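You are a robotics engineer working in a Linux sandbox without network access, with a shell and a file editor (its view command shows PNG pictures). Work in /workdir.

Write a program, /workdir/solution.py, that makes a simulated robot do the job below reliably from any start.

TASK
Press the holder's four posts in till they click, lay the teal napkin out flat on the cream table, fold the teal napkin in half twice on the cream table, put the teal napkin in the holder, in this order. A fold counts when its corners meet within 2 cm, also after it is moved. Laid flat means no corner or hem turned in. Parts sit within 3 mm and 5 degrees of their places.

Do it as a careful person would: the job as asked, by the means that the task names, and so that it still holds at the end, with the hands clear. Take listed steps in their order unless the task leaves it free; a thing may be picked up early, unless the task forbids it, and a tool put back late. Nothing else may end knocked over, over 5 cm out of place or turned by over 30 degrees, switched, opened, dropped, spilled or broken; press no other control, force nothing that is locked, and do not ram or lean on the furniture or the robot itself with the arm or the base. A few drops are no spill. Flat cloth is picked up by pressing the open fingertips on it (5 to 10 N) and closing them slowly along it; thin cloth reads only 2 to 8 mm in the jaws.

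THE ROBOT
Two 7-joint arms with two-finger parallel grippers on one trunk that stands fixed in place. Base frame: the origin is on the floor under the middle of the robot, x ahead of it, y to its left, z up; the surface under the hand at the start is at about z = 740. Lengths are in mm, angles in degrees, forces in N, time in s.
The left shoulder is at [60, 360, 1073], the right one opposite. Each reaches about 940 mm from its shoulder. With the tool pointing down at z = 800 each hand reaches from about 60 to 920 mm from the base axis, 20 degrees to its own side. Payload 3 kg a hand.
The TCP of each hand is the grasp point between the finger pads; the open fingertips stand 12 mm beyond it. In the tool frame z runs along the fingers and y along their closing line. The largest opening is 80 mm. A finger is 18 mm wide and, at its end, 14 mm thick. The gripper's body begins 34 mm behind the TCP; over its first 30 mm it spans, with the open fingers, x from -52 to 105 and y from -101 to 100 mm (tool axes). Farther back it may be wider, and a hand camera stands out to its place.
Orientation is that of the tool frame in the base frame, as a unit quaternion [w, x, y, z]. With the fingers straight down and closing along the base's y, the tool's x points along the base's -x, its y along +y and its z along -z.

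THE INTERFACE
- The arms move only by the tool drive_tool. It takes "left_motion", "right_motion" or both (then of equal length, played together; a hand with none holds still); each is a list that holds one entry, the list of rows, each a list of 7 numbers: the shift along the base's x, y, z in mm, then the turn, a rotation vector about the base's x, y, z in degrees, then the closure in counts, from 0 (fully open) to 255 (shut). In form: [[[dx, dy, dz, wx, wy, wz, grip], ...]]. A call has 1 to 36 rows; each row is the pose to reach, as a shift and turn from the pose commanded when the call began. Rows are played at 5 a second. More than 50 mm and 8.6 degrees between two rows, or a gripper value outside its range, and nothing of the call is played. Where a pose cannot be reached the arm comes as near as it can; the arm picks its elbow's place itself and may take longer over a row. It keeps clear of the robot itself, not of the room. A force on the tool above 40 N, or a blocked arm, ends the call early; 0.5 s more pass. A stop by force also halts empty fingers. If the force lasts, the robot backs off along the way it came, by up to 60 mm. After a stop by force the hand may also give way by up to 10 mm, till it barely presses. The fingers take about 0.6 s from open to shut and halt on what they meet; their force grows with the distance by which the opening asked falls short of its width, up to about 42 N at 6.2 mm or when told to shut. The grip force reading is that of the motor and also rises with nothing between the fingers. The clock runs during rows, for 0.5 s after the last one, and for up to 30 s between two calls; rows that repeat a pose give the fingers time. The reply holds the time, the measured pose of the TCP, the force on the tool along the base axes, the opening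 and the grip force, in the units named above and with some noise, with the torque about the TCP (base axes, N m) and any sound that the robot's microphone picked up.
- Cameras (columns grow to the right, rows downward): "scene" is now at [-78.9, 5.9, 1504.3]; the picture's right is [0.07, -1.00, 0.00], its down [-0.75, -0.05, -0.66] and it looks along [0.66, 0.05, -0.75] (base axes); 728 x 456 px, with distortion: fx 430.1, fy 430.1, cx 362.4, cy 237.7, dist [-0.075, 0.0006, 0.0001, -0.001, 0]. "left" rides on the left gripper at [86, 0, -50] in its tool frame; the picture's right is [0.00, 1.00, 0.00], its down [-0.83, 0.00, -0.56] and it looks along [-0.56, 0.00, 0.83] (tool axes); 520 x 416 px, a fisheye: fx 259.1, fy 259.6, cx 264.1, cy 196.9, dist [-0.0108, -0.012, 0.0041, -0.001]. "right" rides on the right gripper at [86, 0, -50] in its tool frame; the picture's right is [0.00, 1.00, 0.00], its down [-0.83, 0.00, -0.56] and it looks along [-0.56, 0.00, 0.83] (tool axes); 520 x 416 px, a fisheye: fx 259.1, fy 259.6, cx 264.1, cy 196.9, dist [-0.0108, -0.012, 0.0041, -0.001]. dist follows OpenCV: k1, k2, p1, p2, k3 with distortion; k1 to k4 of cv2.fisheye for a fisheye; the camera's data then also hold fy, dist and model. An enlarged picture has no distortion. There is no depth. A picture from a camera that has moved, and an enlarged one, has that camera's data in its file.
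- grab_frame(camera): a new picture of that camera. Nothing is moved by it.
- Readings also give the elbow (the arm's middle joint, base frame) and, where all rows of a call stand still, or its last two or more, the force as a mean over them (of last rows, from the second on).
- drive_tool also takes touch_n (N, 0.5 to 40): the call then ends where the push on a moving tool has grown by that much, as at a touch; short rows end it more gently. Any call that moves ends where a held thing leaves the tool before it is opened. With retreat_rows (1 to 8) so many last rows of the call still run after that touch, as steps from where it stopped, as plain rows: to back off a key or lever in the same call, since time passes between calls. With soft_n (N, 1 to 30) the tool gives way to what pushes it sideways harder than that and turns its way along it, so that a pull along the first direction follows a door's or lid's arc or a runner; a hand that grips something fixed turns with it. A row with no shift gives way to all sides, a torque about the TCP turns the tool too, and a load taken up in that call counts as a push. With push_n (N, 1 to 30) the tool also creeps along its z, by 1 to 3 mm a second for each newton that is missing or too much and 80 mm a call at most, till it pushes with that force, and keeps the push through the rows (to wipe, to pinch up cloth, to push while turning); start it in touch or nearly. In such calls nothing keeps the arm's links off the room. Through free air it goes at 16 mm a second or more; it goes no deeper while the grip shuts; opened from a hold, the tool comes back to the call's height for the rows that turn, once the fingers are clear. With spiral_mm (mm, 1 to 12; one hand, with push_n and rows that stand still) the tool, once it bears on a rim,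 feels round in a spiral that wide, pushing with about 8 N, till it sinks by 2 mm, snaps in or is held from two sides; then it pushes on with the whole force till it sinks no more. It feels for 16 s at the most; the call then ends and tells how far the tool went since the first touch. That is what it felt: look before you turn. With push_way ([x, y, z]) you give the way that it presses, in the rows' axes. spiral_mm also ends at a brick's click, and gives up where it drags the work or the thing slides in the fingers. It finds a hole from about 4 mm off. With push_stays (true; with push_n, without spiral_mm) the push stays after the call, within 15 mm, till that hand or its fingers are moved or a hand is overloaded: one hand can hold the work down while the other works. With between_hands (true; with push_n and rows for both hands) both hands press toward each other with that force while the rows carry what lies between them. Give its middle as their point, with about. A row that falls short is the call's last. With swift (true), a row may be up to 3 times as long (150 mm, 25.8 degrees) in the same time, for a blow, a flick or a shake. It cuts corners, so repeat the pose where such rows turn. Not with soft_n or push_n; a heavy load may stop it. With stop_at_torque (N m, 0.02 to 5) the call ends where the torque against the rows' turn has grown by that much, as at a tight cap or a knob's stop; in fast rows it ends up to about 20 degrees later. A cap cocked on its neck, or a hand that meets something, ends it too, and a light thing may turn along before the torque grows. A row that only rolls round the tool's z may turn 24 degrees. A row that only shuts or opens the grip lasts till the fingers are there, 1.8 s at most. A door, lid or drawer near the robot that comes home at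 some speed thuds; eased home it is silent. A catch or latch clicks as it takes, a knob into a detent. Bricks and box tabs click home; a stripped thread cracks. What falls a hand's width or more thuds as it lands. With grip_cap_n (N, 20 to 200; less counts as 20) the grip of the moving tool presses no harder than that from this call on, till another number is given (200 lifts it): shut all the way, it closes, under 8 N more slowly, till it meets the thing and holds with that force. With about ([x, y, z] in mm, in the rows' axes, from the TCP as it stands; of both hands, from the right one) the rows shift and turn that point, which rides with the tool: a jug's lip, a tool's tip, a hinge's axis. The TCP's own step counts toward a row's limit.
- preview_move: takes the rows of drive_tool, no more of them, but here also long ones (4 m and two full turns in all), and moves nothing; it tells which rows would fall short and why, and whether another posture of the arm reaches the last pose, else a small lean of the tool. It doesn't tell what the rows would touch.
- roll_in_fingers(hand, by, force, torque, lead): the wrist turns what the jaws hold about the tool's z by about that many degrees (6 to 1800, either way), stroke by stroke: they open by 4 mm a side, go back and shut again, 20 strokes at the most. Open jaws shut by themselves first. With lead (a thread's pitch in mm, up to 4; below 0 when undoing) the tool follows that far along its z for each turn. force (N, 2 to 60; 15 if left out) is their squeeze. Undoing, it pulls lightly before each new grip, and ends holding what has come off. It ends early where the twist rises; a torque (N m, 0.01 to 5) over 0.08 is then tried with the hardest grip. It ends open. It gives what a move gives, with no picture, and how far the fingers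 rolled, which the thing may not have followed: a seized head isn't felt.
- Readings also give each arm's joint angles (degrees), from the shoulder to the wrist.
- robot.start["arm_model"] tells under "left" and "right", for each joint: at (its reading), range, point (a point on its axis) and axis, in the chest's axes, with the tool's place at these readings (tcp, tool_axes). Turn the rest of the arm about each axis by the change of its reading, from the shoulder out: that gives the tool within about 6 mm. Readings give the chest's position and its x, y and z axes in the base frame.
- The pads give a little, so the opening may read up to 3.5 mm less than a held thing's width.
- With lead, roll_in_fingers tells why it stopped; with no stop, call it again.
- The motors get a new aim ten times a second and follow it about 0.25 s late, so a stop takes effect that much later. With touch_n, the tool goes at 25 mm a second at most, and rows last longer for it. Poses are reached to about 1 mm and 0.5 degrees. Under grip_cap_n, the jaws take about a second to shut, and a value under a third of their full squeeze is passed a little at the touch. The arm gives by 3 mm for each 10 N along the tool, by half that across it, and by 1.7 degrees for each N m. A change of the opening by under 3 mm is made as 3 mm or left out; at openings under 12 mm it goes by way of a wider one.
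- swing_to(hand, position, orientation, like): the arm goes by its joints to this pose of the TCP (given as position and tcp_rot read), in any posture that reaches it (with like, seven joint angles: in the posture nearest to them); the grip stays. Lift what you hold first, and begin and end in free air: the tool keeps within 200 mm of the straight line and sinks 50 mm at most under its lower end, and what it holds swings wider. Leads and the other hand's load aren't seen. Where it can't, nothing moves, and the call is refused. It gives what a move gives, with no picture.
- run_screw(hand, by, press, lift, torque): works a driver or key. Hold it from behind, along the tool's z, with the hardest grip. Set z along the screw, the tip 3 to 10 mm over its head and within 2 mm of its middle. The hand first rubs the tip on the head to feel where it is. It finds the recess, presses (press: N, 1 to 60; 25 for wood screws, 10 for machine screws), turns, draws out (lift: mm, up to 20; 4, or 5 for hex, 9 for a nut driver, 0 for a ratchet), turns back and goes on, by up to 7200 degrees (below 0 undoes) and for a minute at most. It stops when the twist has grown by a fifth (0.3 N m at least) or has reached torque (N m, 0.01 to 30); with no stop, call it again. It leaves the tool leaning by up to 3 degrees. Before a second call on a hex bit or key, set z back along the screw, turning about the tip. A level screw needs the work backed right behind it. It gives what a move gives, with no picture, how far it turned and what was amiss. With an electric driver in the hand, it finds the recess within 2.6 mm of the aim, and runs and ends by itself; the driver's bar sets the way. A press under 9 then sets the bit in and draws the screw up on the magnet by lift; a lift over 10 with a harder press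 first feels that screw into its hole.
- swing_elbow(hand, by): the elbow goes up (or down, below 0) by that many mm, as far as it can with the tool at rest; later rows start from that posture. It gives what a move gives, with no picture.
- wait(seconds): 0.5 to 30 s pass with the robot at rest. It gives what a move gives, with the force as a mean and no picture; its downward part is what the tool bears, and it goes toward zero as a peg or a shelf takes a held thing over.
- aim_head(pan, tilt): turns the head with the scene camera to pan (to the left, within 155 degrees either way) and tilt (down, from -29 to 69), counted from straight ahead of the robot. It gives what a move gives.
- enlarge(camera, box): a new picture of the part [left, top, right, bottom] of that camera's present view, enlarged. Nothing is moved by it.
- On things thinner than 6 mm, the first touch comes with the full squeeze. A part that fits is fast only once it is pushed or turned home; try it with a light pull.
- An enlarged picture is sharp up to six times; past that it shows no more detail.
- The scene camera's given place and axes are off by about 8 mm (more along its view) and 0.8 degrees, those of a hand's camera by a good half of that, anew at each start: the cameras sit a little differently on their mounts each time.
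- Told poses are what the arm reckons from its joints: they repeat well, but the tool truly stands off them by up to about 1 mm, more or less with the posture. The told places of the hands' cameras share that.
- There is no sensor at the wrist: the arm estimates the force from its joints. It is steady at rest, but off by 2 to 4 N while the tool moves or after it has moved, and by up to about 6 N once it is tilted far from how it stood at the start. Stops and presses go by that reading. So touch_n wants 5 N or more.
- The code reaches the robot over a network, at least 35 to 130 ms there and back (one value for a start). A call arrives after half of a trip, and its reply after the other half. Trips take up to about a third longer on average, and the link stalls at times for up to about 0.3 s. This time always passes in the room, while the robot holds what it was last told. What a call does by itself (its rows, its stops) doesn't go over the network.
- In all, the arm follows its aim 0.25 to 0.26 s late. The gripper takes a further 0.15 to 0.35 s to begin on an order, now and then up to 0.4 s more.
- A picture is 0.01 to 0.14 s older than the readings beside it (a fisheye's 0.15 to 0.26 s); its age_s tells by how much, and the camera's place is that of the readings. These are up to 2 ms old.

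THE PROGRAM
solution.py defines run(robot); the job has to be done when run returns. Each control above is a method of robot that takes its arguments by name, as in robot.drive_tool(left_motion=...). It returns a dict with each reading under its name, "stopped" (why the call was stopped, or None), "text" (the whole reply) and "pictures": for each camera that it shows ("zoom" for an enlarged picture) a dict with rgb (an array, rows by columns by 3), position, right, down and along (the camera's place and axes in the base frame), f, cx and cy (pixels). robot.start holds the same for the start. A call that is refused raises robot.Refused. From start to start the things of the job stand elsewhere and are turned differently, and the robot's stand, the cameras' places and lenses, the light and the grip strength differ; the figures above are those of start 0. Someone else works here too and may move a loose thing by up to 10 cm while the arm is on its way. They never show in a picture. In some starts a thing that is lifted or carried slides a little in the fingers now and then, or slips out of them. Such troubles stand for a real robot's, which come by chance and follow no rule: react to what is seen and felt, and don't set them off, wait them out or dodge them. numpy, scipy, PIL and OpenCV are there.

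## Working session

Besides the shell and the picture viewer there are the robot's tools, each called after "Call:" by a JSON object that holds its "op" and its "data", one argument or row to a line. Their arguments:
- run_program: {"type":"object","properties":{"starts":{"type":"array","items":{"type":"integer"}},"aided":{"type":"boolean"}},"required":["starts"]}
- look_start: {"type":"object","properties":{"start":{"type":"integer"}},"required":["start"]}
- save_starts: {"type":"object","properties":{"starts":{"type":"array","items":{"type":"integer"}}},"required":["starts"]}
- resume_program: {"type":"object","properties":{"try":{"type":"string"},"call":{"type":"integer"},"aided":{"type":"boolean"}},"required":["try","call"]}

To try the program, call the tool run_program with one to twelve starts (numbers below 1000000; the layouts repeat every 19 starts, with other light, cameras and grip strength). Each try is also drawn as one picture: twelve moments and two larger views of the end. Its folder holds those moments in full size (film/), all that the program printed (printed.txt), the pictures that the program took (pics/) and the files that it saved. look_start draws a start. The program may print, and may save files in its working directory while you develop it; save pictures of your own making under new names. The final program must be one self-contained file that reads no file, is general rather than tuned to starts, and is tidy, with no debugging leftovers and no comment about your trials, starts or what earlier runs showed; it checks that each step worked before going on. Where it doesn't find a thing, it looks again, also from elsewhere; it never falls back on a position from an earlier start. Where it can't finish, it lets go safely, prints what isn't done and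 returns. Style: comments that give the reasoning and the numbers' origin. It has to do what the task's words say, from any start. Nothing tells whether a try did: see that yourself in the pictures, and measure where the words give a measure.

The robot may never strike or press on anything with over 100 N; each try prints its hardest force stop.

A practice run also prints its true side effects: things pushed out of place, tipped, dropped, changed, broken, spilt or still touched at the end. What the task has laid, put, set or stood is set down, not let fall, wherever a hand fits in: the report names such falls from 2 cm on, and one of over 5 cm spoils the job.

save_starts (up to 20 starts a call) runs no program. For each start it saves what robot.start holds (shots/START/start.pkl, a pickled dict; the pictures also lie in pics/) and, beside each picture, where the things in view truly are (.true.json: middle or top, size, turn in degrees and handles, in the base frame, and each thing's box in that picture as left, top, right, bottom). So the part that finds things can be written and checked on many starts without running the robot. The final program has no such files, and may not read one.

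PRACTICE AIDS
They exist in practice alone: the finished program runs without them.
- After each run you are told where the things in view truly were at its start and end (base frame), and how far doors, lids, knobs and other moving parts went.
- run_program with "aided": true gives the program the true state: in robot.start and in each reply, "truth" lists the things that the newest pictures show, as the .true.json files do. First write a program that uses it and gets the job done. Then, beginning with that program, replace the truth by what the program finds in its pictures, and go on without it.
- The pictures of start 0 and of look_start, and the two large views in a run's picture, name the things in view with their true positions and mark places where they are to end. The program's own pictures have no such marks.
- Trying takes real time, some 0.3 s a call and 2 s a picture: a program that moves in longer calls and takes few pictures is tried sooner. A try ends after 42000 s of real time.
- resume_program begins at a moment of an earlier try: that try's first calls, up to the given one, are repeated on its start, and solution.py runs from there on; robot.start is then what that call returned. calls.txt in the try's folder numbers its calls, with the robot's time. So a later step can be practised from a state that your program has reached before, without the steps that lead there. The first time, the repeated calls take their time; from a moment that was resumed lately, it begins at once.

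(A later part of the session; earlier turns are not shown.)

```bash
cd /workdir && cat src/c_room.py src/zdev.py
```

```text
# ---- The work place ----

PARK = {"left": Pose([430.0, 380.0, 1250.0]), "right": Pose([430.0, -330.0, 1250.0])}  # out of the head's view
PARK_JOINTS = (0, -33, 0, 124, 0, 89, 0)
HEAD_AIMS = ((8, 44), (20, 52), (-8, 52), (8, 36))     # the first takes in the whole table
TRAVEL_Z = 890.0    # a carried post's foot then clears the other posts and the crumpled napkin (about 830)
POST_JAWS = 32.0    # leaves 9 mm a side round a post
HOLDER_GRIP_Z = 792.0   # the TCP at a seated post: the hand's body is then 13 mm over the others
# The hand's body with its camera, and the wrist above it (tool axes), from the robot's description.
HAND_BODY = np.array([[x, y, z] for x, y in ((-40, -101), (-40, 101), (40, 101), (110, 25), (110, -25), (40, -101))
                      for z in (-34, -100)] + [[-55, 0, -200], [55, 0, -200], [0, 55, -200], [0, -55, -200]], float)
HAND_BOXES = [((-40, -101, -100), (40, 101, -34)), ((-52, -30, -100), (110, 30, -34))]    # the same as two boxes


class Room:
    """What is known of the table and the rigid things on it, and safe ways round them."""

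    def __init__(self, robot):
        self.rig = Rig(robot)
        self.cream = {}
        self.table = self.holder = self.block = None
        self.seated = set()     # the holder's holes that have their posts
        self.in_block = []      # the block's seats that may hold a post
        self.lane = 0.0         # the y along which the napkin is worked
        self.home = None        # where the holder stood before it was slid anywhere

    # -- moving --

    def wall_gap(self, pose):
        """How far the hand stays inside the table's left, far and right edges, where walls and counter stand."""
        body = pose.p + HAND_BODY @ pose.rot.T
        u = heading(self.table[2])
        own = (body[:, :2] - self.table[:2]) @ np.array([u, left_of(u)]).T
        return min(TABLE_SIZE[0] / 2 - own[:, 0].max(), TABLE_SIZE[1] / 2 - np.abs(own[:, 1]).max())

    def leeway(self, pose, jaws):
        """How far hand and fingers stay from the standing posts and from the holder's and the block's rims.

        These all rise from the table, so where a pose is clear, the way straight down to it is clear too.
        """
        posts = [*placed(HOLES, self.holder)[list(self.seated)], *placed(SEATS, self.block)[list(set(self.in_block))]]
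        balls = [(*post, z, BALL_RADIUS) for post in posts
                 for z in np.linspace(HOLDER_Z, POST_FOOT_Z + POST_LENGTH - BALL_RADIUS, 7)]
        # The rims count from 4 mm under their tops, so that fingers may stand on those.
        boxes = placed(rectangle(HOLDER_SIDE, HOLDER_SIDE), self.holder), placed(rectangle(*BLOCK_SIZE), self.block)
        rims = np.vstack([np.linspace(box, np.roll(box, 1, 0), 30).reshape(-1, 2) for box in boxes])
        balls = np.vstack(balls + [np.c_[rims, np.tile([HOLDER_Z - 4, 0.0], (len(rims), 1))]])
        own = (balls[:, :3] - pose.p) @ pose.rot
        span = np.array([FINGER[0] / 2, jaws / 2 + FINGER[1] + 1])
        return min(np.min(np.linalg.norm(own - np.clip(own, low, high), axis=1) - balls[:, 3])
                   for low, high in HAND_BOXES + [(at(-span, -34), at(span, TIP))])

    def clear(self, hand, pose, jaws):
        """Whether a hand may stand there: within reach, off the walls, and 3 mm off the rigid things."""
        return (reaches(hand, pose) and self.wall_gap(pose) > 0
                and (pose.p[2] > TRAVEL_Z or self.leeway(pose, jaws) > 3))

    def pose_at(self, hand, p, prefer=None, turns=range(-180, 181, 5), tilts=(0,), spare=0.0):
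        """A pose at p that reach and walls allow, turned and tilted as little as may be; or None."""
        prefer = bearing(hand, p) if prefer is None else prefer
        for tilt in tilts:
            poses = [tilted(p, prefer + turn, tilt) for turn in turns]
            poses = [pose for pose in poses if reaches(hand, pose, spare) and self.wall_gap(pose) > -10]
            if poses:
                return min(poses, key=lambda pose: abs(pose.yaw - prefer) - 4 * min(self.wall_gap(pose), 10))
        return None

    def travel(self, hand, goal, height=TRAVEL_Z, **options):
        """Up, across and down to a pose. False if the hand was stopped or fell short."""
        start = self.rig.pose(hand)
        way = [goal]
        if goal.p[2] < height:
            way.insert(0, goal.at_height(height))
        if start.p[2] < height - 3:
            way.insert(0, start.at_height(height))
        if dist(start.p[:2], goal.p[:2]) < 25 and abs(start.yaw - goal.yaw) < 10:
            way = [goal]
        reply = self.rig.follow({hand: way}, **options)
        self.mind_elbow(hand)
        return not reply["stopped"] and dist(self.rig.pose(hand).p, goal.p) < 8

    def mind_elbow(self, hand):
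        """Untwists the left arm when its elbow, some 70 mm thick, strays toward the wall."""
        if hand == "left" and self.rig.now["left_elbow"][1] > self.table[1] + TABLE_SIZE[1] / 2 - 115:
            pose, joints = self.rig.pose(hand), list(self.rig.now["left_joint angles"])
            joints[0], joints[2] = -bearing(hand, pose.p), 0.0
            self.rig.swing(hand, pose, joints)

    def park(self, hands=HANDS):
        """Takes the hands out of the head's view; by the joints, which also resets the elbows."""
        away = {h: self.rig.pose(h) for h in hands if dist(self.rig.pose(h).p, PARK[h].p) > 10}
        # Such a swing may sink by 50 mm.
        low = {h: pose.at_height(TRAVEL_Z + 55) for h, pose in away.items() if pose.p[2] < TRAVEL_Z + 50}
        if low:
            self.rig.go(low)
        for hand in away:
            self.rig.swing(hand, PARK[hand], PARK_JOINTS)

    def settle(self, hand, goal):
        """Takes out the millimetre or two by which a long move ends off its goal."""
        for _ in range(3):
            if dist(self.rig.pose(hand).p, goal.p) > 0.5:
                self.rig.go({hand: goal}, rest=1)

    # -- looking --

    def look_from(self, aim):
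        """The head's view with that pan and tilt."""
        if dist(self.rig.now["head pan, tilt"], aim) > 1:
            self.rig.note(self.rig.robot.aim_head(pan=aim[0], tilt=aim[1]))
        return self.look("scene")

    def look_closely(self, outline):
        """An enlarged view from the head of that outline on the table."""
        return self.rig.enlarge(self.look("scene"), [at(p, TABLE_Z) for p in outline])

    def look(self, camera):
        view = self.rig.look(camera)
        if camera not in self.cream:
            # Before the table is found: the part ahead of the robot that any table it works at covers.
            area = (placed(rectangle(450, 750), (675, 75, 0)) if self.table is None
                    else placed(rectangle(*TABLE_SIZE), self.table))
            self.cream[camera] = cream_of(view, area)
        return view

    def find_things(self):
        """Table, holder and block from the head's camera, turning the head if one is missing."""
        for aim in HEAD_AIMS:
            view, cream = self.look_from(aim), self.cream["scene"]
            table = find_table(view, cream)
            holder = None if table is None else find_holder(view, cream, table)
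            block = None if holder is None else find_block(view, cream, table, holder)
            if block is not None:
                self.table, self.holder, self.block = table, holder, block
                return view
        raise Trouble("the table, the holder or the posts' block was not found")

    def survey(self):
        """Finds the things, and the cameras' mount errors from the holder's holes seen from several sides."""
        self.park()
        scene = self.find_things()
        sightings = []

        def sight(camera, view):
            holder = find_holder(view, self.cream[camera], self.table)
            if holder is not None:
                holder[2] = self.holder[2] + wrap(holder[2] - self.holder[2], 90)
                if dist(holder[:2], self.holder[:2]) < 60:
                    sightings.extend((camera, view.picture, k, view.project(at(place, HOLDER_Z)))
                                     for k, place in holes_in(view, holder).items())

        sight("scene", self.rig.enlarge(scene, [at(p, HOLDER_Z) for p in placed(rectangle(400, 400), self.holder)]))
        for hand in HANDS:
            away = heading(bearing(hand, self.holder))
            short = max(0.0, dist(self.holder[:2], SHOULDER[hand][:2]) - 720)
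            spot = self.holder[:2] - away * short
            spot[1] = max(spot[1], self.table[1] - TABLE_SIZE[1] / 2 + 150)
            for turn, z in ((40, 950), (-35, 1000), (-115, 1000)):
                self.travel(hand, Pose(at(spot, z), angle_of(away) + turn * SIDE[hand], away * min(short / 8, 15)), rest=1)
                sight(hand, self.look(hand))
            self.park([hand])
        if min(sum(s[0] == camera for s in sightings) for camera in self.rig.mount) < 3:
            return False
        mounts, holder = fit_mounts(sightings, self.holder)
        self.rig.mount.update(mounts)
        self.find_things()
        if dist(holder[:2], self.holder[:2]) < 8:
            self.holder = holder
        return True

    def refind_holder(self):
        """The holder's pose anew from the head, with its holes keeping their numbers."""
        self.park()
        for aim, loaded in itertools.product(HEAD_AIMS, (False, True)):
            holder = find_holder(self.look_from(aim), self.cream["scene"], self.table, loaded)
            if holder is not None:
                self.holder = np.r_[holder[:2], self.holder[2] + wrap(holder[2] - self.holder[2], 90)]
                return
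        raise Trouble("the holder is no longer to be seen")

    def refind_block(self):
        """The block's pose anew from the head, unless the closer look before still agrees with that."""
        self.park()
        block = find_block(self.look_from(HEAD_AIMS[0]), self.cream["scene"], self.table, self.holder)
        if block is not None and dist(block[:2], self.block[:2]) > 18:
            self.block = np.r_[block[:2], self.block[2] + wrap(block[2] - self.block[2], 180)]

    def grip_post(self, hand, pose, foot_z):
        """Shuts the jaws on the upright post near that pose, after a last look; False if it isn't there."""
        self.travel(hand, pose.at_height(foot_z + POST_LENGTH + 47), opening=POST_JAWS, rest=1)
        place, score = find_upright_post(self.look(hand), self.cream[hand], pose.p, foot_z, 16.0)
        if score < POST_SEEN:
            return False
        pose = Pose(at(place, pose.p[2]), pose.yaw, pose.lean)
        above = pose.at_height(foot_z + POST_LENGTH + TIP + 6)
        self.rig.go({hand: above})
        self.settle(hand, above)
        self.rig.go({hand: pose}, touch_n=8)
        if self.rig.pose(hand).p[2] < above.p[2] - 15:     # past the post's top, so it is between the fingers
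            self.settle(hand, pose)
            self.rig.set_jaws([hand], 0.0, rows=2)
        log("  grip", hand, pose, "w", self.rig.width(hand), "t", self.rig.now["time_s"])  # DEV
        if not self.holds_post(hand):
            self.let_go_post(hand)
        return self.holds_post(hand)

    def holds_post(self, hand):
        return abs(self.rig.width(hand) - 2 * POST_RADIUS) < 3.0

    def let_go_post(self, hand):
        self.rig.set_jaws([hand], POST_JAWS, rows=3)
        self.rig.go({hand: self.rig.pose(hand).at_height(TRAVEL_Z)}, speed=150)

    def slide_holder(self, goal, near=10.0, square=5.0):
        """Slides the holder by a seated post to within `near` mm and `square` degrees of a pose."""
        for _ in range(6):
            self.refind_holder()
            self.home = self.holder if self.home is None else self.home
            log("  slide: holder", self.holder, "goal", goal, devtruth(self.rig, "napkin holder"), "t", self.rig.now["time_s"])  # DEV
            if dist(self.holder[:2], goal[:2]) < near and abs(self.holder[2] - goal[2]) < square:
                return True
            move = next(filter(None, (self.holder_move(hand, self.holder + part * (goal - self.holder))
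                                      for part in (1.0, 0.5) for hand in HANDS[::-1])), None)
            if move is None:
                return False
            hand, start, end = move
            if self.grip_post(hand, start, POST_FOOT_Z):
                self.rig.go({hand: end}, speed=60)
                log("    slid", start, end, self.rig.force(hand), self.rig.now[hand + "_ft_torque"])  # DEV
                self.let_go_post(hand)
        return False

    def holder_move(self, hand, goal):
        """(hand, pose at a post, pose at that post's goal), or None.

        A round post turns in the jaws under about 0.25 N m, so the one is taken about which the
        table's friction has the least moment: in line with the shift, or off it to suit the turn.
        """
        shift, turn = goal[:2] - self.holder[:2], goal[2] - self.holder[2]
        spin = 103.0 ** 2 * math.radians(turn)      # friction acts 103 mm from such a square's middle on average

        def moment(k):
            arms = [placed(HOLES[k], pose) - pose[:2] for pose in (self.holder, goal)]
            return max(abs(spin - left_of(arm) @ shift) for arm in arms)

        for k in sorted(self.seated, key=moment):
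            here, there = (at(placed(HOLES[k], pose), HOLDER_GRIP_Z) for pose in (self.holder, goal))
            for swing in sorted(range(-100, 101, 10), key=abs):
                yaw = bearing(hand, here) + swing - turn / 2
                ends = Pose(here, yaw), Pose(there, yaw + turn)
                if all(reaches(hand, pose, 5.0) and self.wall_gap(pose) > 5 for pose in ends):
                    return (hand, *ends)
        return None

    def sight_block(self):
        """Takes the block's exact pose from close by, True if it could; if it has been moved, the head finds it again."""
        for _ in range(3):
            spot = at(self.block, 915.0)
            spot[1] = min(spot[1], self.table[1] + TABLE_SIZE[1] / 2 - 115)
            spot[:2] = within_reach("left", spot, 750.0)
            along = wrap(self.block[2], 180)
            pose = self.pose_at("left", spot, along, tilts=(0, -15))
            if pose is not None and self.travel("left", pose, rest=1):
                view, cream = self.look("left"), self.cream["left"]
                rough = find_block(view, cream, self.table, self.holder)
                if rough is not None:
                    rough[2] = self.block[2] + wrap(rough[2] - self.block[2], 180)
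                    exact = refine_block(view, cream, rough)
                    near = dist(rough[:2], self.block[:2]) < 40
                    self.block = rough if exact is None else exact
                    if exact is not None and near:
                        return True
                    continue
            self.refind_block()
        return False

    def teal_on_table(self, view, camera, chart):
        """The chart's cells where this view shows the napkin."""
        teal = view.sample(chart.grid(TABLE_Z + 1), tints(view, self.cream[camera]))[..., 0] < -0.15
        return teal & seen(view, chart.grid(TABLE_Z)) & chart.mask(placed(rectangle(*TABLE_SIZE), self.table))

    def level_at(self, p):
        """The height of what lies under a place: the holder's top or the table's."""
        outline = placed(rectangle(HOLDER_SIDE, HOLDER_SIDE), self.holder).astype(np.float32)
        return HOLDER_Z if cv2.pointPolygonTest(outline, (float(p[0]), float(p[1])), False) > 0 else TABLE_Z

    def open_spot(self, radius):
        """A place that both hands reach, with bare table for up to that radius round it."""
        chart = Chart(self.table, np.array([360.0, 510.0]), 5.0)
        bare = (chart.mask(placed(rectangle(*TABLE_SIZE), self.table))
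                & ~chart.mask(placed(rectangle(HOLDER_SIDE, HOLDER_SIDE), self.holder))
                & ~chart.mask(placed(rectangle(*BLOCK_SIZE), self.block))
                & ~self.teal_on_table(self.look("scene"), "scene", chart))
        space, places = ndimage.distance_transform_edt(bare) * chart.step, chart.grid(0)[..., :2]
        for hand in HANDS:
            span = np.linalg.norm(places - SHOULDER[hand][:2], axis=-1)
            space[(span > 740) | (span < 430)] = 0
        score = np.minimum(space, radius) - 0.02 * np.linalg.norm(places - self.holder[:2], axis=-1)
        return places[np.unravel_index(score.argmax(), score.shape)]


def within_reach(hand, p, radius):
    """The level place nearest to p that lies within that radius of the hand's shoulder."""
    out = np.asarray(p[:2]) - SHOULDER[hand][:2]
    return SHOULDER[hand][:2] + unit(out) * min(np.linalg.norm(out), radius)
SAVED=[]
def nap(rig):
    t=rig.now.get('truth') or []; t=t['things'] if isinstance(t,dict) else t
    return next((x for x in t if x['name']=='teal napkin'),None)
def corners(rig):
    n=nap(rig); return None if n is None else np.array(n['own_corners'])
def keep(room,tag,v,camera='scene'):
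    SAVED.append(dict(tag=tag,camera=camera,picture=v.picture,mount=room.rig.mount[camera],cream=room.cream[camera],truth=nap(room.rig),table=room.table,holder=room.holder,block=room.block))
    pickle.dump(SAVED,open('seen.pkl','wb'))
def dump_state(room):
    pickle.dump(dict(mount=room.rig.mount,cream=room.cream,table=room.table,holder=room.holder,block=room.block,home=room.home,lane=room.lane,seated=room.seated),open('state.pkl','wb'))
def restore(room):
    import base64
    s=pickle.loads(base64.b64decode(STATE)); room.rig.mount.update(s.pop('mount')); room.__dict__.update(s); dump_state(room)
def told(rig):
    n=nap(rig)
    if n is None: return ''
    C=np.array(n['own_corners']); d=lambda i,j: round(dist(C[i],C[j]))
    return f"| open {n['lies_open']} top {n['top_z']:.0f} hems {d(0,1)} {d(1,2)} {d(2,3)} {d(3,0)} diag {d(0,2)} {d(1,3)} z {C[:,2].astype(int)}"
def centring(rig,poses,ahead,offset):
    C=corners(rig)
    if C is None: return ''
    C=C[:,:2]; s=C@ahead; lo,hi=C[s<s.mean()],C[s>=s.mean()]; a=left_of(ahead); out=[]
    for h,p in poses.items():
        f=lambda S: np.interp(p.p[:2]@a,*zip(*sorted((c@a,c@ahead) for c in S))) if np.ptp(S@a)>100 else (S@ahead).mean()
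        out.append(round(float(p.p[:2]@ahead-(f(lo)+f(hi))/2),1))
    return out,'border ok' if (C[0]-C.mean(0))@offset>0 else 'BORDER WRONG'
HOLDERS=np.array([[604, -82], [653, -169], [452, -187], [489, -148], [570, -197], [602, -277], [557, -118], [490, -12], [662, -166], [627, -216], [660, -147], [669, -214], [530, -87], [694, -195], [519, -75], [468, -175], [546, -122], [789, -148], [729, -228]])
def K(room): return int(np.argmin(np.linalg.norm(HOLDERS-room.home[:2],axis=1)))
def corner_truth(rig,view,place):
    C=corners(rig)
    if C is None: return ''
    k=int(np.argmin(np.linalg.norm(C[:,:2]-place,axis=1))); out=unit(C[k,:2]-C[:,:2].mean(0))
    return f"c{k} out {(C[k,:2]-place)@out:.0f} z {C[k,2]-740:.0f}"
```

```bash
cd /workdir && cat src/e_shape.py; cat src/b_vision.py
```

```text
# ---- Making out the napkin ----

NAPKIN = 372.0      # its side; pale lines part it into four by four cells
CELL = 84.0         # the teal of a cell
LINE = 9.0          # the pale line on two sides of each cell; so two hems have a pale border and two have none


class Tip:
    """A point of the outline: its place, the way out from it, its opening angle, and how far round it lies."""

    def __init__(self, place, out, opening, along):
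        self.place, self.out, self.opening, self.along = place, out, opening, along
        self.true = False   # whether it is one of the napkin's own corners
        self.blunt = False  # whether a close look has shown it to be turned in
    def __repr__(self): return f"{'C' if self.true else 't'}{self.place.astype(int)}"  # DEV


def teal_in(view, cream, grid):
    """Which points of a grid the view shows as teal: over about half of the napkin's own tint."""
    tint = view.sample(grid, tints(view, cream))[..., 0] * seen(view, grid)
    return tint < (min(-0.15, 0.45 * np.median(tint[tint < -0.15])) if np.any(tint < -0.15) else -0.15)


class Outline:
    """The napkin as one view shows it, taken to lie at one height."""

    def __init__(self, view, cream, table, level=TABLE_Z + 2):
        chart = self.chart = Chart(table, np.array([360.0, 510.0]), 1.5)
        self.view, self.cream, self.level = view, cream, level
        self.teal = teal_in(view, cream, chart.grid(level)) & chart.mask(placed(rectangle(*TABLE_SIZE), table))
        # Closing by 14 mm bridges the pale lines.
        size = 2 * round(7 / chart.step) + 1
        whole = cv2.morphologyEx(self.teal.astype(np.uint8), cv2.MORPH_CLOSE,
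                                 cv2.getStructuringElement(cv2.MORPH_ELLIPSE, (size, size)))
        contours = cv2.findContours(whole, cv2.RETR_EXTERNAL, cv2.CHAIN_APPROX_NONE)[0]
        contour = max(contours, key=cv2.contourArea, default=np.zeros((1, 1, 2), np.int32))
        self.area = cv2.contourArea(contour) * chart.step ** 2
        self.found = self.area > CELL ** 2
        if self.found:
            points = ndimage.gaussian_filter1d(chart.places(contour[:, 0]), 1.0, axis=0, mode="wrap")
            way = np.r_[0, np.cumsum(np.linalg.norm(np.roll(points, -1, 0) - points, axis=1))]
            marks = np.arange(0, way[-1], 2.0)
            self.points = np.transpose([np.interp(marks, way[:-1], column, period=way[-1]) for column in points.T])
            self.mask, self.girth = chart.mask(self.points), way[-1]
            self.middle = chart.places(np.argwhere(self.mask).mean(0)[::-1])
            self.tips = self.find_tips()
            self.mark_corners()
            middle, sides, angle = cv2.minAreaRect(self.points.astype(np.float32))
            self.box = np.array([*middle, wrap(angle + 90 * (sides[0] < sides[1]), 180)])    # along its length
            self.length, self.width = max(sides), min(sides)
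            self.fill = self.area / np.prod(sides)

    def find_tips(self):
        """The outline's points, judged over 40 mm to each side."""
        back, ahead = np.roll(self.points, 20, 0) - self.points, np.roll(self.points, -20, 0) - self.points
        back, ahead = (v / np.linalg.norm(v, axis=1, keepdims=True) for v in (back, ahead))
        turn = np.degrees(np.arctan2(ahead[:, 0] * back[:, 1] - ahead[:, 1] * back[:, 0], np.sum(ahead * back, 1)))
        opening = (turn * np.sign(cv2.contourArea(self.points.astype(np.float32), True))) % 360
        sharp = (opening == ndimage.minimum_filter1d(opening, 25, mode="wrap")) & (opening < 150)
        return [Tip(self.points[i], unit(-back[i] - ahead[i]), opening[i], 2.0 * i) for i in np.flatnonzero(sharp)]

    def mark_corners(self):
        """A true corner is the tip of a whole cell; a fold cuts its cells short."""
        labels, count = ndimage.label(ndimage.binary_erosion(self.teal & self.mask))
        # The sixteenth largest patch as a share of a cell; the erosion takes 0.07 off it.
        self.least_cell = np.sort(np.r_[np.zeros(16), np.bincount(labels.ravel())[1:]])[-16] * (self.chart.step / CELL) ** 2
        for label in range(1, count + 1):
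            cell = self.chart.places(np.argwhere(labels == label)[:, ::-1]).astype(np.float32)
            if not 0.55 < len(cell) * (self.chart.step / CELL) ** 2 < 1.25:
                continue
            box = cv2.minAreaRect(cell)
            fill = len(cell) * self.chart.step ** 2 / np.prod(box[1])
            if fill < 0.72 or min(box[1]) < 0.7 * CELL or max(box[1]) > 1.2 * CELL:
                continue
            for tip in self.tips:
                for vertex in cv2.boxPoints(box):
                    out = unit(vertex - box[0])
                    if dist(vertex, tip.place) < 17 and tip.opening < 120 and out @ tip.out > 0.9:
                        tip.true, tip.out = True, out

    def corners(self):
        """The tips that lie outermost along the four diagonals of its box, each with that diagonal."""
        ways = [heading(self.box[2] + turn) for turn in (45, 135, 225, 315)]
        return [(max(self.tips, key=lambda tip: tip.place @ out), out) for out in ways]

    def depth(self, place):
        """How far inside the outline a place lies."""
        return cv2.pointPolygonTest(self.points.astype(np.float32), (float(place[0]), float(place[1])), True)

    def side(self, angle):
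        """The way out from the box's side that faces nearest to that angle, and how far out that side lies."""
        turn = 90 * round((angle - self.box[2]) / 90)
        return heading(self.box[2] + turn), (self.width if turn % 180 else self.length) / 2

    def bordered_way(self, along):
        """Of a direction and its opposite, the one whose hem has the pale border: darker and bluer than the table."""
        image = tints(self.view, self.cream, 0.5)
        own = (self.points - self.box[:2]) @ np.array([along, left_of(along)]).T

        def paleness(sign):
            hem = self.points[(sign * own[:, 0] > np.max(sign * own[:, 0]) - 25)
                              & (np.abs(own[:, 1]) < np.abs(own[:, 1]).max() - 30)]
            lines = hem[:, None] + sign * np.array([3, 5, 7, 15, 18, 21])[:, None] * along
            t = self.view.sample(np.dstack([lines, np.full(lines.shape[:2], self.level)]), image)
            return np.median(np.sum((t[:, :3] - t[:, 3:])[..., [0, 2]], axis=(1, 2)))

        log("  border", round(paleness(1) / 3, 2), round(paleness(-1) / 3, 2))  # DEV
        return min((1, -1), key=paleness) * along

    def shift_to(self, view, cream, place):
        """How far a closer view puts the cloth round that place from here, and how well the two then agree."""
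        patch, wide = Chart(place, 90.0, 1.5), Chart(place, 111.0, 1.5)
        grid = patch.grid(self.level)
        close = (teal_in(view, cream, grid) - 0.5) * seen(view, grid)
        cells = self.chart.cells(wide.grid(0)).astype(np.float32)
        own = cv2.remap(self.teal.astype(np.float32), cells[..., 0], cells[..., 1], cv2.INTER_LINEAR) - 0.5
        _, best, _, cell = cv2.minMaxLoc(cv2.matchTemplate(own, close.astype(np.float32), cv2.TM_CCORR))
        return patch.origin - wide.places(cell), best / max(np.sum(close ** 2), 1.0)


def find_corner(view, cream, place, out):
    """The cloth's outermost point near a place, pale border included, and its width 6 mm behind that; or None.

    An open corner is 14 to 27 mm wide there, one that is turned in 30 and more.
    """
    steps = np.arange(-70.0, 70.1, 0.5)
    grid = place + steps[:, None, None] * out + steps[:, None] * left_of(out)
    grid = np.dstack([grid, np.full(grid.shape[:2], TABLE_Z + 2)])
    teal, visible = teal_in(view, cream, grid), seen(view, grid)
    tint, gap = view.sample(grid, tints(view, cream))[..., 0], ndimage.distance_transform_edt(~teal) * 0.5
    table = (gap > 16) & (gap < 30) & visible
    if not (teal.any() and table.any()):
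        return None
    # The border is bluer than the table by 0.06 and more.
    cloth = ndimage.binary_opening((tint < np.median(tint[table]) - 0.04) & (gap < 14) & visible, iterations=3)
    end = max(np.flatnonzero(cloth.sum(1) > 2), default=0)
    if not 12 <= end < len(steps) - 1:
        return None
    return grid[end - 6][cloth[end - 6]].mean(0)[:2] + 3 * out, cloth[end - 12].sum() * 0.5


def tint_across(view, cream, place, across):
    """The red/green tint on a line of 60 mm through a place on the cloth: (steps along it, tints)."""
    steps = np.arange(-30.0, 30.1, 0.5)
    grid = place + steps[:, None] * across + np.arange(-8.0, 8.1, 2.0)[:, None, None] * left_of(across)
    grid = np.dstack([grid, np.full(grid.shape[:2], TABLE_Z + 4)])
    return steps, np.median(view.sample(grid, tints(view, cream))[..., 0], axis=0)


def find_line(view, cream, place, across):
    """The middle of the pale line that runs by a place, square to `across`; or None."""
    steps, tint = tint_across(view, cream, place, across)
    teal, peak = np.median(tint), ndimage.uniform_filter1d(tint, 12).argmax()
    pale = ndimage.label(tint > (teal + tint[peak]) / 2)[0]
    line = steps[pale == pale[peak]]
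    log("  line", round(teal, 2), round(tint[peak], 2), line.min(), line.max())  # DEV
    if tint[peak] - teal < 0.12 or not 0.4 * LINE < np.ptp(line) < 1.8 * LINE:
        return None
    return place + line.mean() * across


def find_edge(view, cream, place, out):
    """Where the teal ends near a place, going that way out; or None."""
    steps, tint = tint_across(view, cream, place, out)
    teal = steps[tint < min(-0.15, 0.45 * tint.min())]
    return place + teal.max() * out if len(teal) and teal.max() < steps[-1] else None
# ---- The things, as measured on them ----
TABLE_SIZE = (690.0, 990.0)
HOLDER_SIDE, HOLDER_Z = 270.0, 758.0
HOLES = 121.0 * np.array([[1, 0], [0, 1], [-1, 0], [0, -1]])   # one in the middle of each side
HOLE_RADIUS = 7.3
BLOCK_SIZE, BLOCK_Z = (200.0, 40.0), 758.0
SEATS = np.array([[-75.0, 0], [-25, 0], [25, 0], [75, 0]])     # the posts' places in the block
POST_RADIUS, POST_LENGTH, POST_FOOT_Z = 7.0, 69.0, 744.0       # block and holder take 14 mm of it
BALL_RADIUS = 7.6                                              # a post ends in a ball at its top
POST_SEEN = 0.35                                               # posts score 0.5 to 0.8, bare table under 0.2
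# The cameras' mount errors by the description: degrees, then mm, most along the view.
MOUNT_SPREAD = {camera: share * np.array([0.8, 0.8, 0.8, 8.0, 8.0, 20.0])
                for camera, share in (("scene", 1.0), ("left", 0.6), ("right", 0.6))}


# ---- Finding the rigid things ----

def tints(view, cream=np.zeros(3), blur=0.7):
    """Log red/green, log green/blue and log brightness, each less the table's own value.

    Ratios hardly change in shadow, and taking the table as zero removes a camera's
    colour cast. In the first, teal is under -0.3, beech near 0.17, the holder near 0.35.
    """
    logs = np.log(cv2.GaussianBlur(view.rgb.astype(np.float32), (0, 0), blur) + 4.0)
    out = np.dstack([logs[..., 0] - logs[..., 1], logs[..., 1] - logs[..., 2], logs[..., 1]])
    return (out - cream).astype(np.float32)


def seen(view, points, margin=4):
    """Which points fall into the picture; a hand camera's own fingers and dark rim are left out."""
    uv = view.project(points)
    inside = np.all((uv > margin) & (uv < view.size - margin), axis=-1)
    if view.picture.get("model") == "fisheye":
        xy = (uv - view.middle) / view.focal
        # The fingertips begin 0.25 rad under the axis; the lens is dark beyond 1.05 rad.
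        inside &= (xy[..., 1] < 0.24) & (np.linalg.norm(xy, axis=-1) < 1.0)
    return inside


def cream_of(view, area):
    """The table's tints in this camera: it fills most of that area, so the median is its own."""
    chart = Chart(np.mean(area, 0), 500.0, 8.0)
    grid = chart.grid(TABLE_Z)
    return np.median(view.sample(grid, tints(view))[chart.mask(area) & seen(view, grid)], axis=0)


def best_rectangle(chart, score, size, angles, rim=0.0):
    """The pose at which a rectangle covers the most score, and its mean score there.

    With a rim, the score in a band that wide round it counts against it.
    """
    best = (-np.inf, None)
    half = math.ceil((math.hypot(*size) / 2 + 1.5 * rim) / chart.step) * chart.step
    stencil = Chart((0, 0), half, chart.step)
    for angle in angles:
        inner = stencil.mask(placed(rectangle(*size), (0, 0, angle)))
        band = stencil.mask(placed(rectangle(size[0] + 2 * rim, size[1] + 2 * rim), (0, 0, angle))) & ~inner
        kernel = inner / inner.sum() - band / max(band.sum(), 1)
        fit = cv2.filter2D(score.astype(np.float32), -1, kernel.astype(np.float32), borderType=cv2.BORDER_CONSTANT)
        _, value, _, cell = cv2.minMaxLoc(fit)
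        if value > best[0]:
            best = (value, np.array([*chart.places(cell), angle]))
    return best[1], best[0]


def find_table(view, cream):
    chart = Chart((680.0, 50.0), np.array([560.0, 680.0]), 4.0)
    t = view.sample(chart.grid(TABLE_Z), tints(view, cream, 1.2))
    # The walls are yellower by 0.3, the counter is bluer by 0.12, the table's front is darker.
    top = (np.abs(t[..., 0]) < 0.06) & (t[..., 1] > -0.075) & (t[..., 1] < 0.12) & (t[..., 2] > -0.3)
    pose, share = best_rectangle(chart, top, TABLE_SIZE, np.arange(-8.0, 8.1, 1.0))
    return pose if share > 0.5 else None


def box_edges(view, feature, pose, size, top_z, reach, light=None):
    """Points (place, side) of a flat box's outline, where the feature falls off outward."""
    corners = placed(rectangle(*size), pose)
    steps = np.arange(-reach, reach + 0.01, 0.25)
    found = []
    for side in range(4):
        a, b = corners[side], corners[(side + 1) % 4]
        out = -left_of(unit(b - a))
        # Where the camera sees the side face, the outline is that face's lower edge. A dark face runs
        # into its shadow there, so with `light` given the step from the top to the face is taken.
        slant = (view.eye[:2] - a) @ out / (view.eye[2] - top_z)
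        image, z = (light, top_z) if light is not None and slant > 0.2 else (feature, TABLE_Z if slant > 0 else top_z)
        count = int(dist(a, b) / 4)
        feet = a + np.linspace(0.08, 0.92, count)[:, None] * (b - a)
        lines = feet[:, None] + steps[:, None] * out
        lines = np.dstack([lines, np.full(lines.shape[:2], z)])
        fall = -ndimage.gaussian_filter1d(view.sample(lines, image), 3.0, order=1, mode="nearest")
        fall = ndimage.uniform_filter1d(fall, 3, axis=0)
        for row, i in enumerate(fall.argmax(1)):
            if 0 < i < len(steps) - 1 and fall[row, i] > 0.012 and seen(view, lines[row, i]):
                found.append((lines[row, i, :2], side))
    return found


def fit_box(view, feature, pose, size, top_z, reaches, slack, light=None):
    """A flat box's pose from its outline, and how many points of each side lie within `slack` of it."""
    for reach in reaches:
        edges = box_edges(view, feature, pose, size, top_z, reach, light)
        if len(edges) < 30:
            return pose, np.zeros(4, int)
        points, sides = np.array([e[0] for e in edges]), np.array([e[1] for e in edges])
        halves = np.where(sides % 2 == 0, size[1], size[0]) / 2

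        def misfit(q):
            outward = np.array([heading(q[2] - 90 + 90 * s) for s in range(4)])[sides]
            return np.sum((points - q[:2]) * outward, axis=1) - halves

        pose = optimize.least_squares(misfit, pose, loss="soft_l1", f_scale=slack / 2).x
        fit = optimize.least_squares(misfit, pose, loss="cauchy", f_scale=slack / 2)
        pose = fit.x
    return pose, np.bincount(sides[np.abs(fit.fun) < slack], minlength=4)


def find_holder(view, cream, table, loaded=False):
    """The holder's pose, or None. Glare gives parts of it the table's tint, so its outline decides.

    With `loaded`, the napkin may cover half of it.
    """
    chart = Chart(table, np.array([370.0, 520.0]), 3.0)
    grid = chart.grid(HOLDER_Z - 5)
    t = tints(view, cream)
    wood = np.clip(np.minimum(t[..., 0] / 0.2, 0.2 - t[..., 2] / 0.4), 0, 1) + loaded * 0.5 * (t[..., 0] < -0.15)
    score = view.sample(grid, wood.astype(np.float32)) * (seen(view, grid) & chart.mask(placed(rectangle(*TABLE_SIZE), table)))
    pose, share = best_rectangle(chart, score, (HOLDER_SIDE,) * 2, np.arange(-45.0, 45.0, 2.0), 20.0)
    if share < 0.3:
        return None
    outline = np.clip((t[..., 0] - 0.6 * t[..., 2]) / 0.5, 0, 1) * (t[..., 0] > -0.1)
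    pose, counts = fit_box(view, outline, pose, (HOLDER_SIDE,) * 2, HOLDER_Z, (28.0, 12.0, 8.0), 4.0, t[..., 2])
    log("   holder", pose, round(share, 2), counts)  # DEV
    return pose if min(counts[0] + counts[2], counts[1] + counts[3]) >= 20 else None


def find_hole(view, guess, reach):
    """The middle of the dark hole within `reach` of a guess, or None."""
    if not seen(view, at(guess, HOLDER_Z), 12):
        return None
    chart = Chart(guess, reach + 15.0, 0.5)
    light = np.log(view.sample(chart.grid(HOLDER_Z)).astype(np.float32).mean(2) + 6.0)
    radius = np.hypot(*(np.indices((51, 51)) - 25)) * chart.step
    disc, ring = radius < HOLE_RADIUS - 1, (radius > HOLE_RADIUS + 1.5) & (radius < 12.5)
    contrast = cv2.filter2D(light, -1, (ring / ring.sum() - disc / disc.sum()).astype(np.float32))
    contrast[np.linalg.norm(chart.grid(0)[..., :2] - guess[:2], axis=-1) > reach] = 0
    _, value, _, cell = cv2.minMaxLoc(contrast)
    if value < 0.25:
        return None
    # The rim is where it gets lighter outward; a circle through it is not misled by a shiny bottom.
    spokes = np.array([heading(a) for a in range(0, 360, 12)])
    steps = np.arange(3.0, 11.6, 0.25)
    rays = chart.places(cell) + spokes[:, None] * steps[:, None]
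    profile = view.sample(np.dstack([rays, np.full(rays.shape[:2], HOLDER_Z)]), view.rgb.astype(np.float32)).mean(2)
    rim = rays[np.arange(len(spokes)), ndimage.gaussian_filter1d(profile, 3.0, order=1, mode="nearest").argmax(1)]
    fit = optimize.least_squares(lambda c: np.linalg.norm(rim - c[:2], axis=1) - c[2],
                                 [*chart.places(cell), HOLE_RADIUS], loss="cauchy", f_scale=0.4)
    return fit.x[:2] if abs(fit.x[2] - HOLE_RADIUS) < 1.3 and np.median(np.abs(fit.fun)) < 0.7 else None


def holes_in(view, holder):
    """{number: place} of the holes that this view shows; nothing unless three or more form the holder's pattern."""
    found = {k: find_hole(view, guess, 15.0) for k, guess in enumerate(placed(HOLES, holder))}
    found = {k: place for k, place in found.items() if place is not None}
    if len(found) < 3:
        return {}
    # As complex numbers the places are shift + turn * pattern; a camera's error changes the scale a little.
    pattern = np.c_[np.ones(len(found)), HOLES[list(found)] @ [1, 1j]]
    places = np.array(list(found.values())) @ [1, 1j]
    misfit = pattern @ np.linalg.lstsq(pattern, places, rcond=None)[0] - places
    return found if np.abs(misfit).max() < 2.5 else {}


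def fit_mounts(sightings, holder):
    """The cameras' mount errors and the holder's pose from (camera, picture, hole, pixel) sightings."""
    cameras = sorted({s[0] for s in sightings})

    def misfit(x):
        holes = placed(HOLES, x[:3])
        errors = {c: x[3 + 6 * i:9 + 6 * i] for i, c in enumerate(cameras)}
        # The told poses are good to about 0.7 mm, which weighs the holes against the spreads.
        out = [(View(picture, errors[c]).on_level(pixel, HOLDER_Z)[0] - holes[k]) / 0.7
               for c, picture, k, pixel in sightings]
        return np.concatenate(out + [errors[c] / MOUNT_SPREAD[c] for c in cameras])

    fit = optimize.least_squares(misfit, np.r_[holder, np.zeros(6 * len(cameras))], loss="soft_l1", f_scale=2.0)
    log("   mounts", {c: fit.x[3 + 6 * i:9 + 6 * i] for i, c in enumerate(cameras)}, "rms", round(0.7 * np.sqrt(np.mean(fit.fun[:2 * len(sightings)] ** 2)), 2), "n", len(sightings), "holder", fit.x[:3])  # DEV
    return {c: fit.x[3 + 6 * i:9 + 6 * i] for i, c in enumerate(cameras)}, fit.x[:3]


def post_contrast(view, colours, feet, axes, sunk=0.0):
    """How well posts with these feet and axes (n by 3) fit the picture, `sunk` deep in a hole.

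    One score each for the two sides, the ball and the foot: beech inside, another colour outside.
    """
    def units(v):
        return v / np.linalg.norm(v, axis=-1, keepdims=True)

    sight = units(feet + POST_LENGTH / 2 * axes - view.eye)
    across = units(np.cross(axes, sight))
    over = np.cross(sight, across)
    rim = np.cross(axes, across) * np.where(np.sum(axes * sight, 1, keepdims=True) < 0, 1, -1)
    arc = np.array([heading(a) for a in np.linspace(20, 160, 10)])
    # Each mark: its place along the axis, across it, over it and on the foot's rim; its way out across and over.
    marks = np.array([(t, side * POST_RADIUS, 0, 0, side, 0) for side in (-1, 1) for t in np.linspace(sunk + 2, 52, 10)]
                     + [(POST_LENGTH - BALL_RADIUS, BALL_RADIUS * c, BALL_RADIUS * s, 0, c, s) for c, s in arc]
                     + [(sunk, POST_RADIUS * c, 0, POST_RADIUS * s, 0.5 * c, -1) for c, s in arc])
    places = feet[:, None] + marks[:, :4] @ np.stack([axes, across, over, rim], 1)
    outward = units(marks[:, 4:] @ np.stack([across, over], 1))
    inside, outside = (view.sample(places + s * outward, colours) for s in (-1.2, 1.2))
    step = np.linalg.norm((inside - outside) * [3, 3, 1], axis=-1)
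    step = step / (step + 0.5) * np.clip(inside[..., 0] / 0.1, 0, 1) * seen(view, places)
    return step.reshape(-1, 4, 10).mean(2)


def find_upright_post(view, cream, guess, foot_z, reach):
    """The place of the upright post that fits best within `reach` of a guess, and its score."""
    colours, sunk = tints(view, cream), HOLDER_Z - foot_z if foot_z > TABLE_Z else 0.0
    place, best = np.asarray(guess[:2], float), []
    # The last word is the foot's: the camera's mount was measured at that distance, not at the ball's.
    for half, step, parts in ((reach, 1.0, [0, 1, 2, 3]), (3.0, 0.25, [0, 1, 3])):
        feet = Chart(place, half, step).grid(foot_z).reshape(-1, 3)
        score = post_contrast(view, colours, feet, np.tile(UP, (len(feet), 1)), sunk)[:, parts].prod(1)
        place = feet[score.argmax(), :2]
        best.append(score.max() ** (1 / len(parts)))
    log("   post", place, "score", np.round(best, 2).tolist())  # DEV
    return place, best[0]


def yellowness(colours):
    """How much yellower than the table a colour is for its brightness: lit beech 0.15 to 0.25, all else under 0."""
    return colours[..., 1] + 0.55 * np.minimum(colours[..., 2], 0)


def find_lying_post(view, cream, guess, level):
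    """The pose (middle, angle from foot to ball) of the post lying near a guessed one, and its score."""
    colours, pose = tints(view, cream), guess
    for half, step, turns in ((18.0, 1.5, range(-12, 13, 4)), (2.0, 0.5, range(-3, 4))):
        middles = Chart(pose, half, step).grid(level + POST_RADIUS).reshape(-1, 3)
        angles = [pose[2] + turn + flip for turn in turns for flip in (0, 180)]
        axes = [np.tile(at(heading(angle), 0), (len(middles), 1)) for angle in angles]
        score = np.array([post_contrast(view, colours, middles - POST_LENGTH / 2 * a, a).prod(1) for a in axes])
        i, k = np.unravel_index(score.argmax(), score.shape)
        pose = np.r_[middles[k, :2], angles[i]]
    strip = placed(np.dstack(np.meshgrid(np.arange(-30, 30.1, 0.5), np.arange(-7, 7.1, 0.5))), pose)
    strip = view.sample(np.dstack([strip, np.full(strip.shape[:2], level + POST_RADIUS)]), colours)
    # The ball's end is the one with the neck, a crease 12 mm in from the end.
    crease = np.linalg.norm(ndimage.gaussian_filter(strip, (2, 2, 0), order=(0, 2, 0)).mean(0), axis=-1)
    if crease[9:27].max() > crease[-27:-9].max():
        pose[2] += 180
    log("   lying", pose, round(score.max() ** 0.25, 2), "crease", round(crease[9:27].max() * 1000, 1), round(crease[-27:-9].max() * 1000, 1), "yellow", round(float(np.median(yellowness(strip))), 2))  # DEV
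    return pose, score.max() ** 0.25 * (np.median(yellowness(strip)) > 0.05)


def find_beech_bar(view, cream, table, known):
    """The pose of the post-sized patch of beech outside the known things (sets of points), or None."""
    chart = Chart(table, np.array([345.0, 495.0]), 2.0)
    grid = chart.grid(TABLE_Z + 12)
    score = np.clip(yellowness(view.sample(grid, tints(view, cream))) / 0.1 - 0.3, 0, 1)
    score *= seen(view, grid) & chart.mask(placed(rectangle(TABLE_SIZE[0] - 24, TABLE_SIZE[1] - 30), table))
    for points in known:
        shade = view.eye + (points - view.eye) * (grid[0, 0, 2] - view.eye[2]) / (points[:, 2:] - view.eye[2])
        hull = cv2.convexHull(shade[:, :2].astype(np.float32))[:, 0]
        score[ndimage.binary_dilation(chart.mask(hull), iterations=4)] = 0
    pose, share = best_rectangle(chart, score, (60.0, 12.0), np.arange(0.0, 180.0, 7.5), 12.0)
    log("   bar", pose, round(share, 2))  # DEV
    return pose if share > 0.3 else None


def beech_map(view, cream):
    """How like beech each pixel is, 0 to 1. Shadows on the table are tinted too, but darker for it."""
    t = tints(view, cream)
    return np.clip((t[..., 0] + 0.5 * t[..., 1] + 0.22 * np.minimum(t[..., 2], 0)) / 0.2, 0, 1) * (t[..., 0] < 0.42)


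def find_block(view, cream, table, holder):
    chart = Chart(table, np.array([360.0, 510.0]), 2.5)
    grid = chart.grid(BLOCK_Z - 6)
    free = chart.mask(placed(rectangle(TABLE_SIZE[0] - 8, TABLE_SIZE[1] - 8), table)) & seen(view, grid)
    free &= ~chart.mask(placed(rectangle(HOLDER_SIDE + 24, HOLDER_SIDE + 24), holder))
    score = view.sample(grid, beech_map(view, cream)) * free
    pose, share = best_rectangle(chart, score, BLOCK_SIZE, np.arange(-90.0, 90.0, 3.0), 14.0)
    return pose if share > 0.35 else None


def refine_block(view, cream, pose):
    """The block's pose from its outline in a close view, or None if the outline isn't there."""
    pose, counts = fit_box(view, beech_map(view, cream), pose, BLOCK_SIZE, BLOCK_Z, (12.0, 5.0, 3.0), 1.2)
    log("   block", pose, counts)  # DEV
    return pose if counts.sum() >= 35 and counts[1] + counts[3] >= 3 else None
```

```bash
cd /workdir && cat /tmp/np.sh /tmp/off.py /tmp/t9.py /tmp/ed.py; ls runs | tail -20; nproc
```

```text
#!/bin/bash
# napkin phase, one token per look
for d in "$@"; do echo "== $d"; sed -n '/^posts done/,$p' /workdir/runs/$d/log.txt | awk '/^ move/{printf "%s%s ", substr($2,1,1),($3>0?"+":"-"); if ($0 !~ /right/ || $0 !~ /left/) printf "1 "} /^SEE s0 /{for(i=1;i<=NF;i++){if($i=="open")o=$(i+1)}; printf "%s ",o} /^SEE s0b/{for(i=1;i<=NF;i++){if($i=="open")o=$(i+1)}; printf "B%s ",o} /^SEE [fal]/{for(i=1;i<=NF;i++){if($i=="hems")h=$(i+1)"/"$(i+2)"/"$(i+3)"/"$(i+4)}; printf "%s[%s] ",$2,h} /^ misfit/{printf "m%s ",$2} /flipped/{printf "FLIP "} /blocked/{printf "B! "} /force on the tool/{printf "F! "} /left the tool/{printf "L! "} /hover failed/{printf "H! "} /^FLAT/{printf "FLAT "} /^lane/{printf "\n  lane "} /no fold/{printf "NOFOLD "} /no crease/{printf "NOCREASE "}'; echo; done
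import sys,pickle,numpy as np
sys.path.insert(0,'/workdir/src')
from dev import load_mod
m=load_mod()
def room_for(run):
    s=pickle.load(open(f'/workdir/runs/{run}/state.pkl','rb'))
    r=m.Room.__new__(m.Room); r.__dict__.update(s); r.in_block=[]
    class R:
        def pose(self,h): return m.PARK[h]
        def can_follow(self,w): return True
    r.rig=R(); return r
exec(open('/tmp/off.py').read())
exec(open('/workdir/src/z21.py').read(),m.__dict__)
for run in ['052_start%d'%k for k in (0,4,11)]:
    r=room_for(run); n=m.Napkin(r); H=n.hands
    def plan(P,route):
        st={h:H.stances(h,p) for h,p in P.items()}; print(st)
        poses={h:s[0][1] for h,s in st.items()}
        way=route(m.Hold(poses))
        print([None if w is None else (round(np.linalg.norm(w['left'].lean)),''.join('.' if r.clear(h,p,0) else h[0] for h,p in w.items())) for w in way])
    H.plan=plan; m.log=lambda *a:None
    x=max(780,n.near+400)-355; print(run,round(n.near),round(r.lane),'near hem',round(x),r.holder,r.block)
    ang=-50.; mid=np.array([max(600,n.near+215),r.lane+10]); hd=m.heading
    for kind in 'bh': m.sfold(n,0,0,np.array([x,r.lane+184]),np.array([x,r.lane-184]),mid-93*hd(ang),ang,kind)
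def sub(path, old, new, cnt=1):
    t=open(path).read()
    assert t.count(old)>=1, (path, old[:60])
    open(path,'w').write(t.replace(old,new) if cnt==0 else t.replace(old,new,cnt))
def between(path, a, b, new):
    t=open(path).read(); i=t.index(a); j=t.index(b,i) if b else len(t)
    open(path,'w').write(t[:i]+new+t[j:])
A,B,C,D,E_,F,G=['/workdir/src/%s.py'%n for n in('a_core','b_vision','c_room','d_posts','e_shape','f_cloth','g_napkin')]
046_start7
047_start7
048_start7
049_start7
050_start7
051_start7
052_start0
052_start1
052_start10
052_start11
052_start13
052_start17
052_start2
052_start3
052_start4
052_start5
052_start6
052_start8
053_start0
054_start9
2
```

```bash
cd /workdir && for r in runs/052_start{2,7,9,12,14}; do echo == $r; grep -E "^SEE|^ move|FLAT|blunt|flipped" $r/log.txt | head -24 | sed -E 's/array//g; s/\[[^]]*\] ([0-9]+ [0-9]+) fill/\1 f/' | cut -c1-170; done 2>&1 | head -120
```

```text
== runs/052_start2
SEE s0 231 140 f 0.772 cell 0.0 area 25 C 0 | open 0.19 top 805 hems 149 130 131 120 diag 86 238 z [749 741 794 741] t 579
 move tips 1 {'left': ([465, 332])}
SEE s0 369 199 f 0.649 cell 0.0 area 48 C 0 | open 0.38 top 773 hems 119 323 71 267 diag 339 259 z [742 741 744 741] t 626
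 move tips -1 {'left': ([507, 115]), 'right': ([751,  11])}
SEE s0 346 230 f 0.836 cell 0.0 area 67 C 1 | open 0.53 top 767 hems 138 264 193 342 diag 360 321 z [741 741 741 751] t 688
 move tips 1 {'left': ([584, 245]), 'right': ([538,  16])}
SEE s0 362 356 f 0.881 cell 0.11 area 114 C 2 | open 0.85 top 766 hems 336 343 276 293 diag 485 385 z [747 756 741 746] t 752
SEE s0b 362 357 f 0.882 cell 0.11 area 114 C 2 | open 0.86 top 766 hems 338 352 278 293 diag 488 392 z [747 754 741 746] t 797
 blunt [([474, 254])] tucks 1
 move tips -1 {'left': ([509, 212]), 'right': ([523, -76])}
SEE s0 361 360 f 0.932 cell 0.38 area 121 C 3 | open 0.92 top 763 hems 323 312 341 347 diag 499 434 z [756 747 741 752] t 850
SEE s0b 361 360 f 0.933 cell 0.37 area 121 C 3 | open 0.92 top 763 hems 326 312 347 357 diag 503 443 z [749 747 741 754] t 898
 blunt [([717, -23])] tucks 2
 move tips 1 {'left': ([699, 301]), 'right': ([683,   5])}
SEE s0 367 361 f 0.947 cell 0.7 area 125 C 3 | open 0.94 top 758 hems 327 345 341 355 diag 502 464 z [741 758 741 755] t 944
SEE s0b 366 361 f 0.948 cell 0.7 area 126 C 3 | open 0.95 top 758 hems 335 353 342 355 diag 502 476 z [741 758 741 755] t 988
 blunt [([466, 283])] tucks 3
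 move tips 1 {'left': ([505, 246]), 'right': ([499, -41])}
 flipped
SEE s0 366 325 f 0.899 cell 0.0 area 107 C 2 | open 0.82 top 766 hems 260 316 304 366 diag 465 415 z [743 752 743 741] t 1031
SEE s0b 366 325 f 0.9 cell 0.0 area 107 C 2 | open 0.82 top 766 hems 264 316 304 366 diag 468 415 z [745 752 743 741] t 1077
 blunt [] tucks 0
 move hem -1 {'left': ([507, 314]), 'right': ([489,  13])}
SEE s0 367 363 f 0.955 cell 0.71 area 127 C 3 | open 0.98 top 759 hems 351 341 353 338 diag 516 460 z [741 741 752 741] t 1115
== runs/052_start7
grep: runs/052_start7/log.txt: No such file or directory
== runs/052_start9
grep: runs/052_start9/log.txt: No such file or directory
== runs/052_start12
grep: runs/052_start12/log.txt: No such file or directory
== runs/052_start14
grep: runs/052_start14/log.txt: No such file or directory
```

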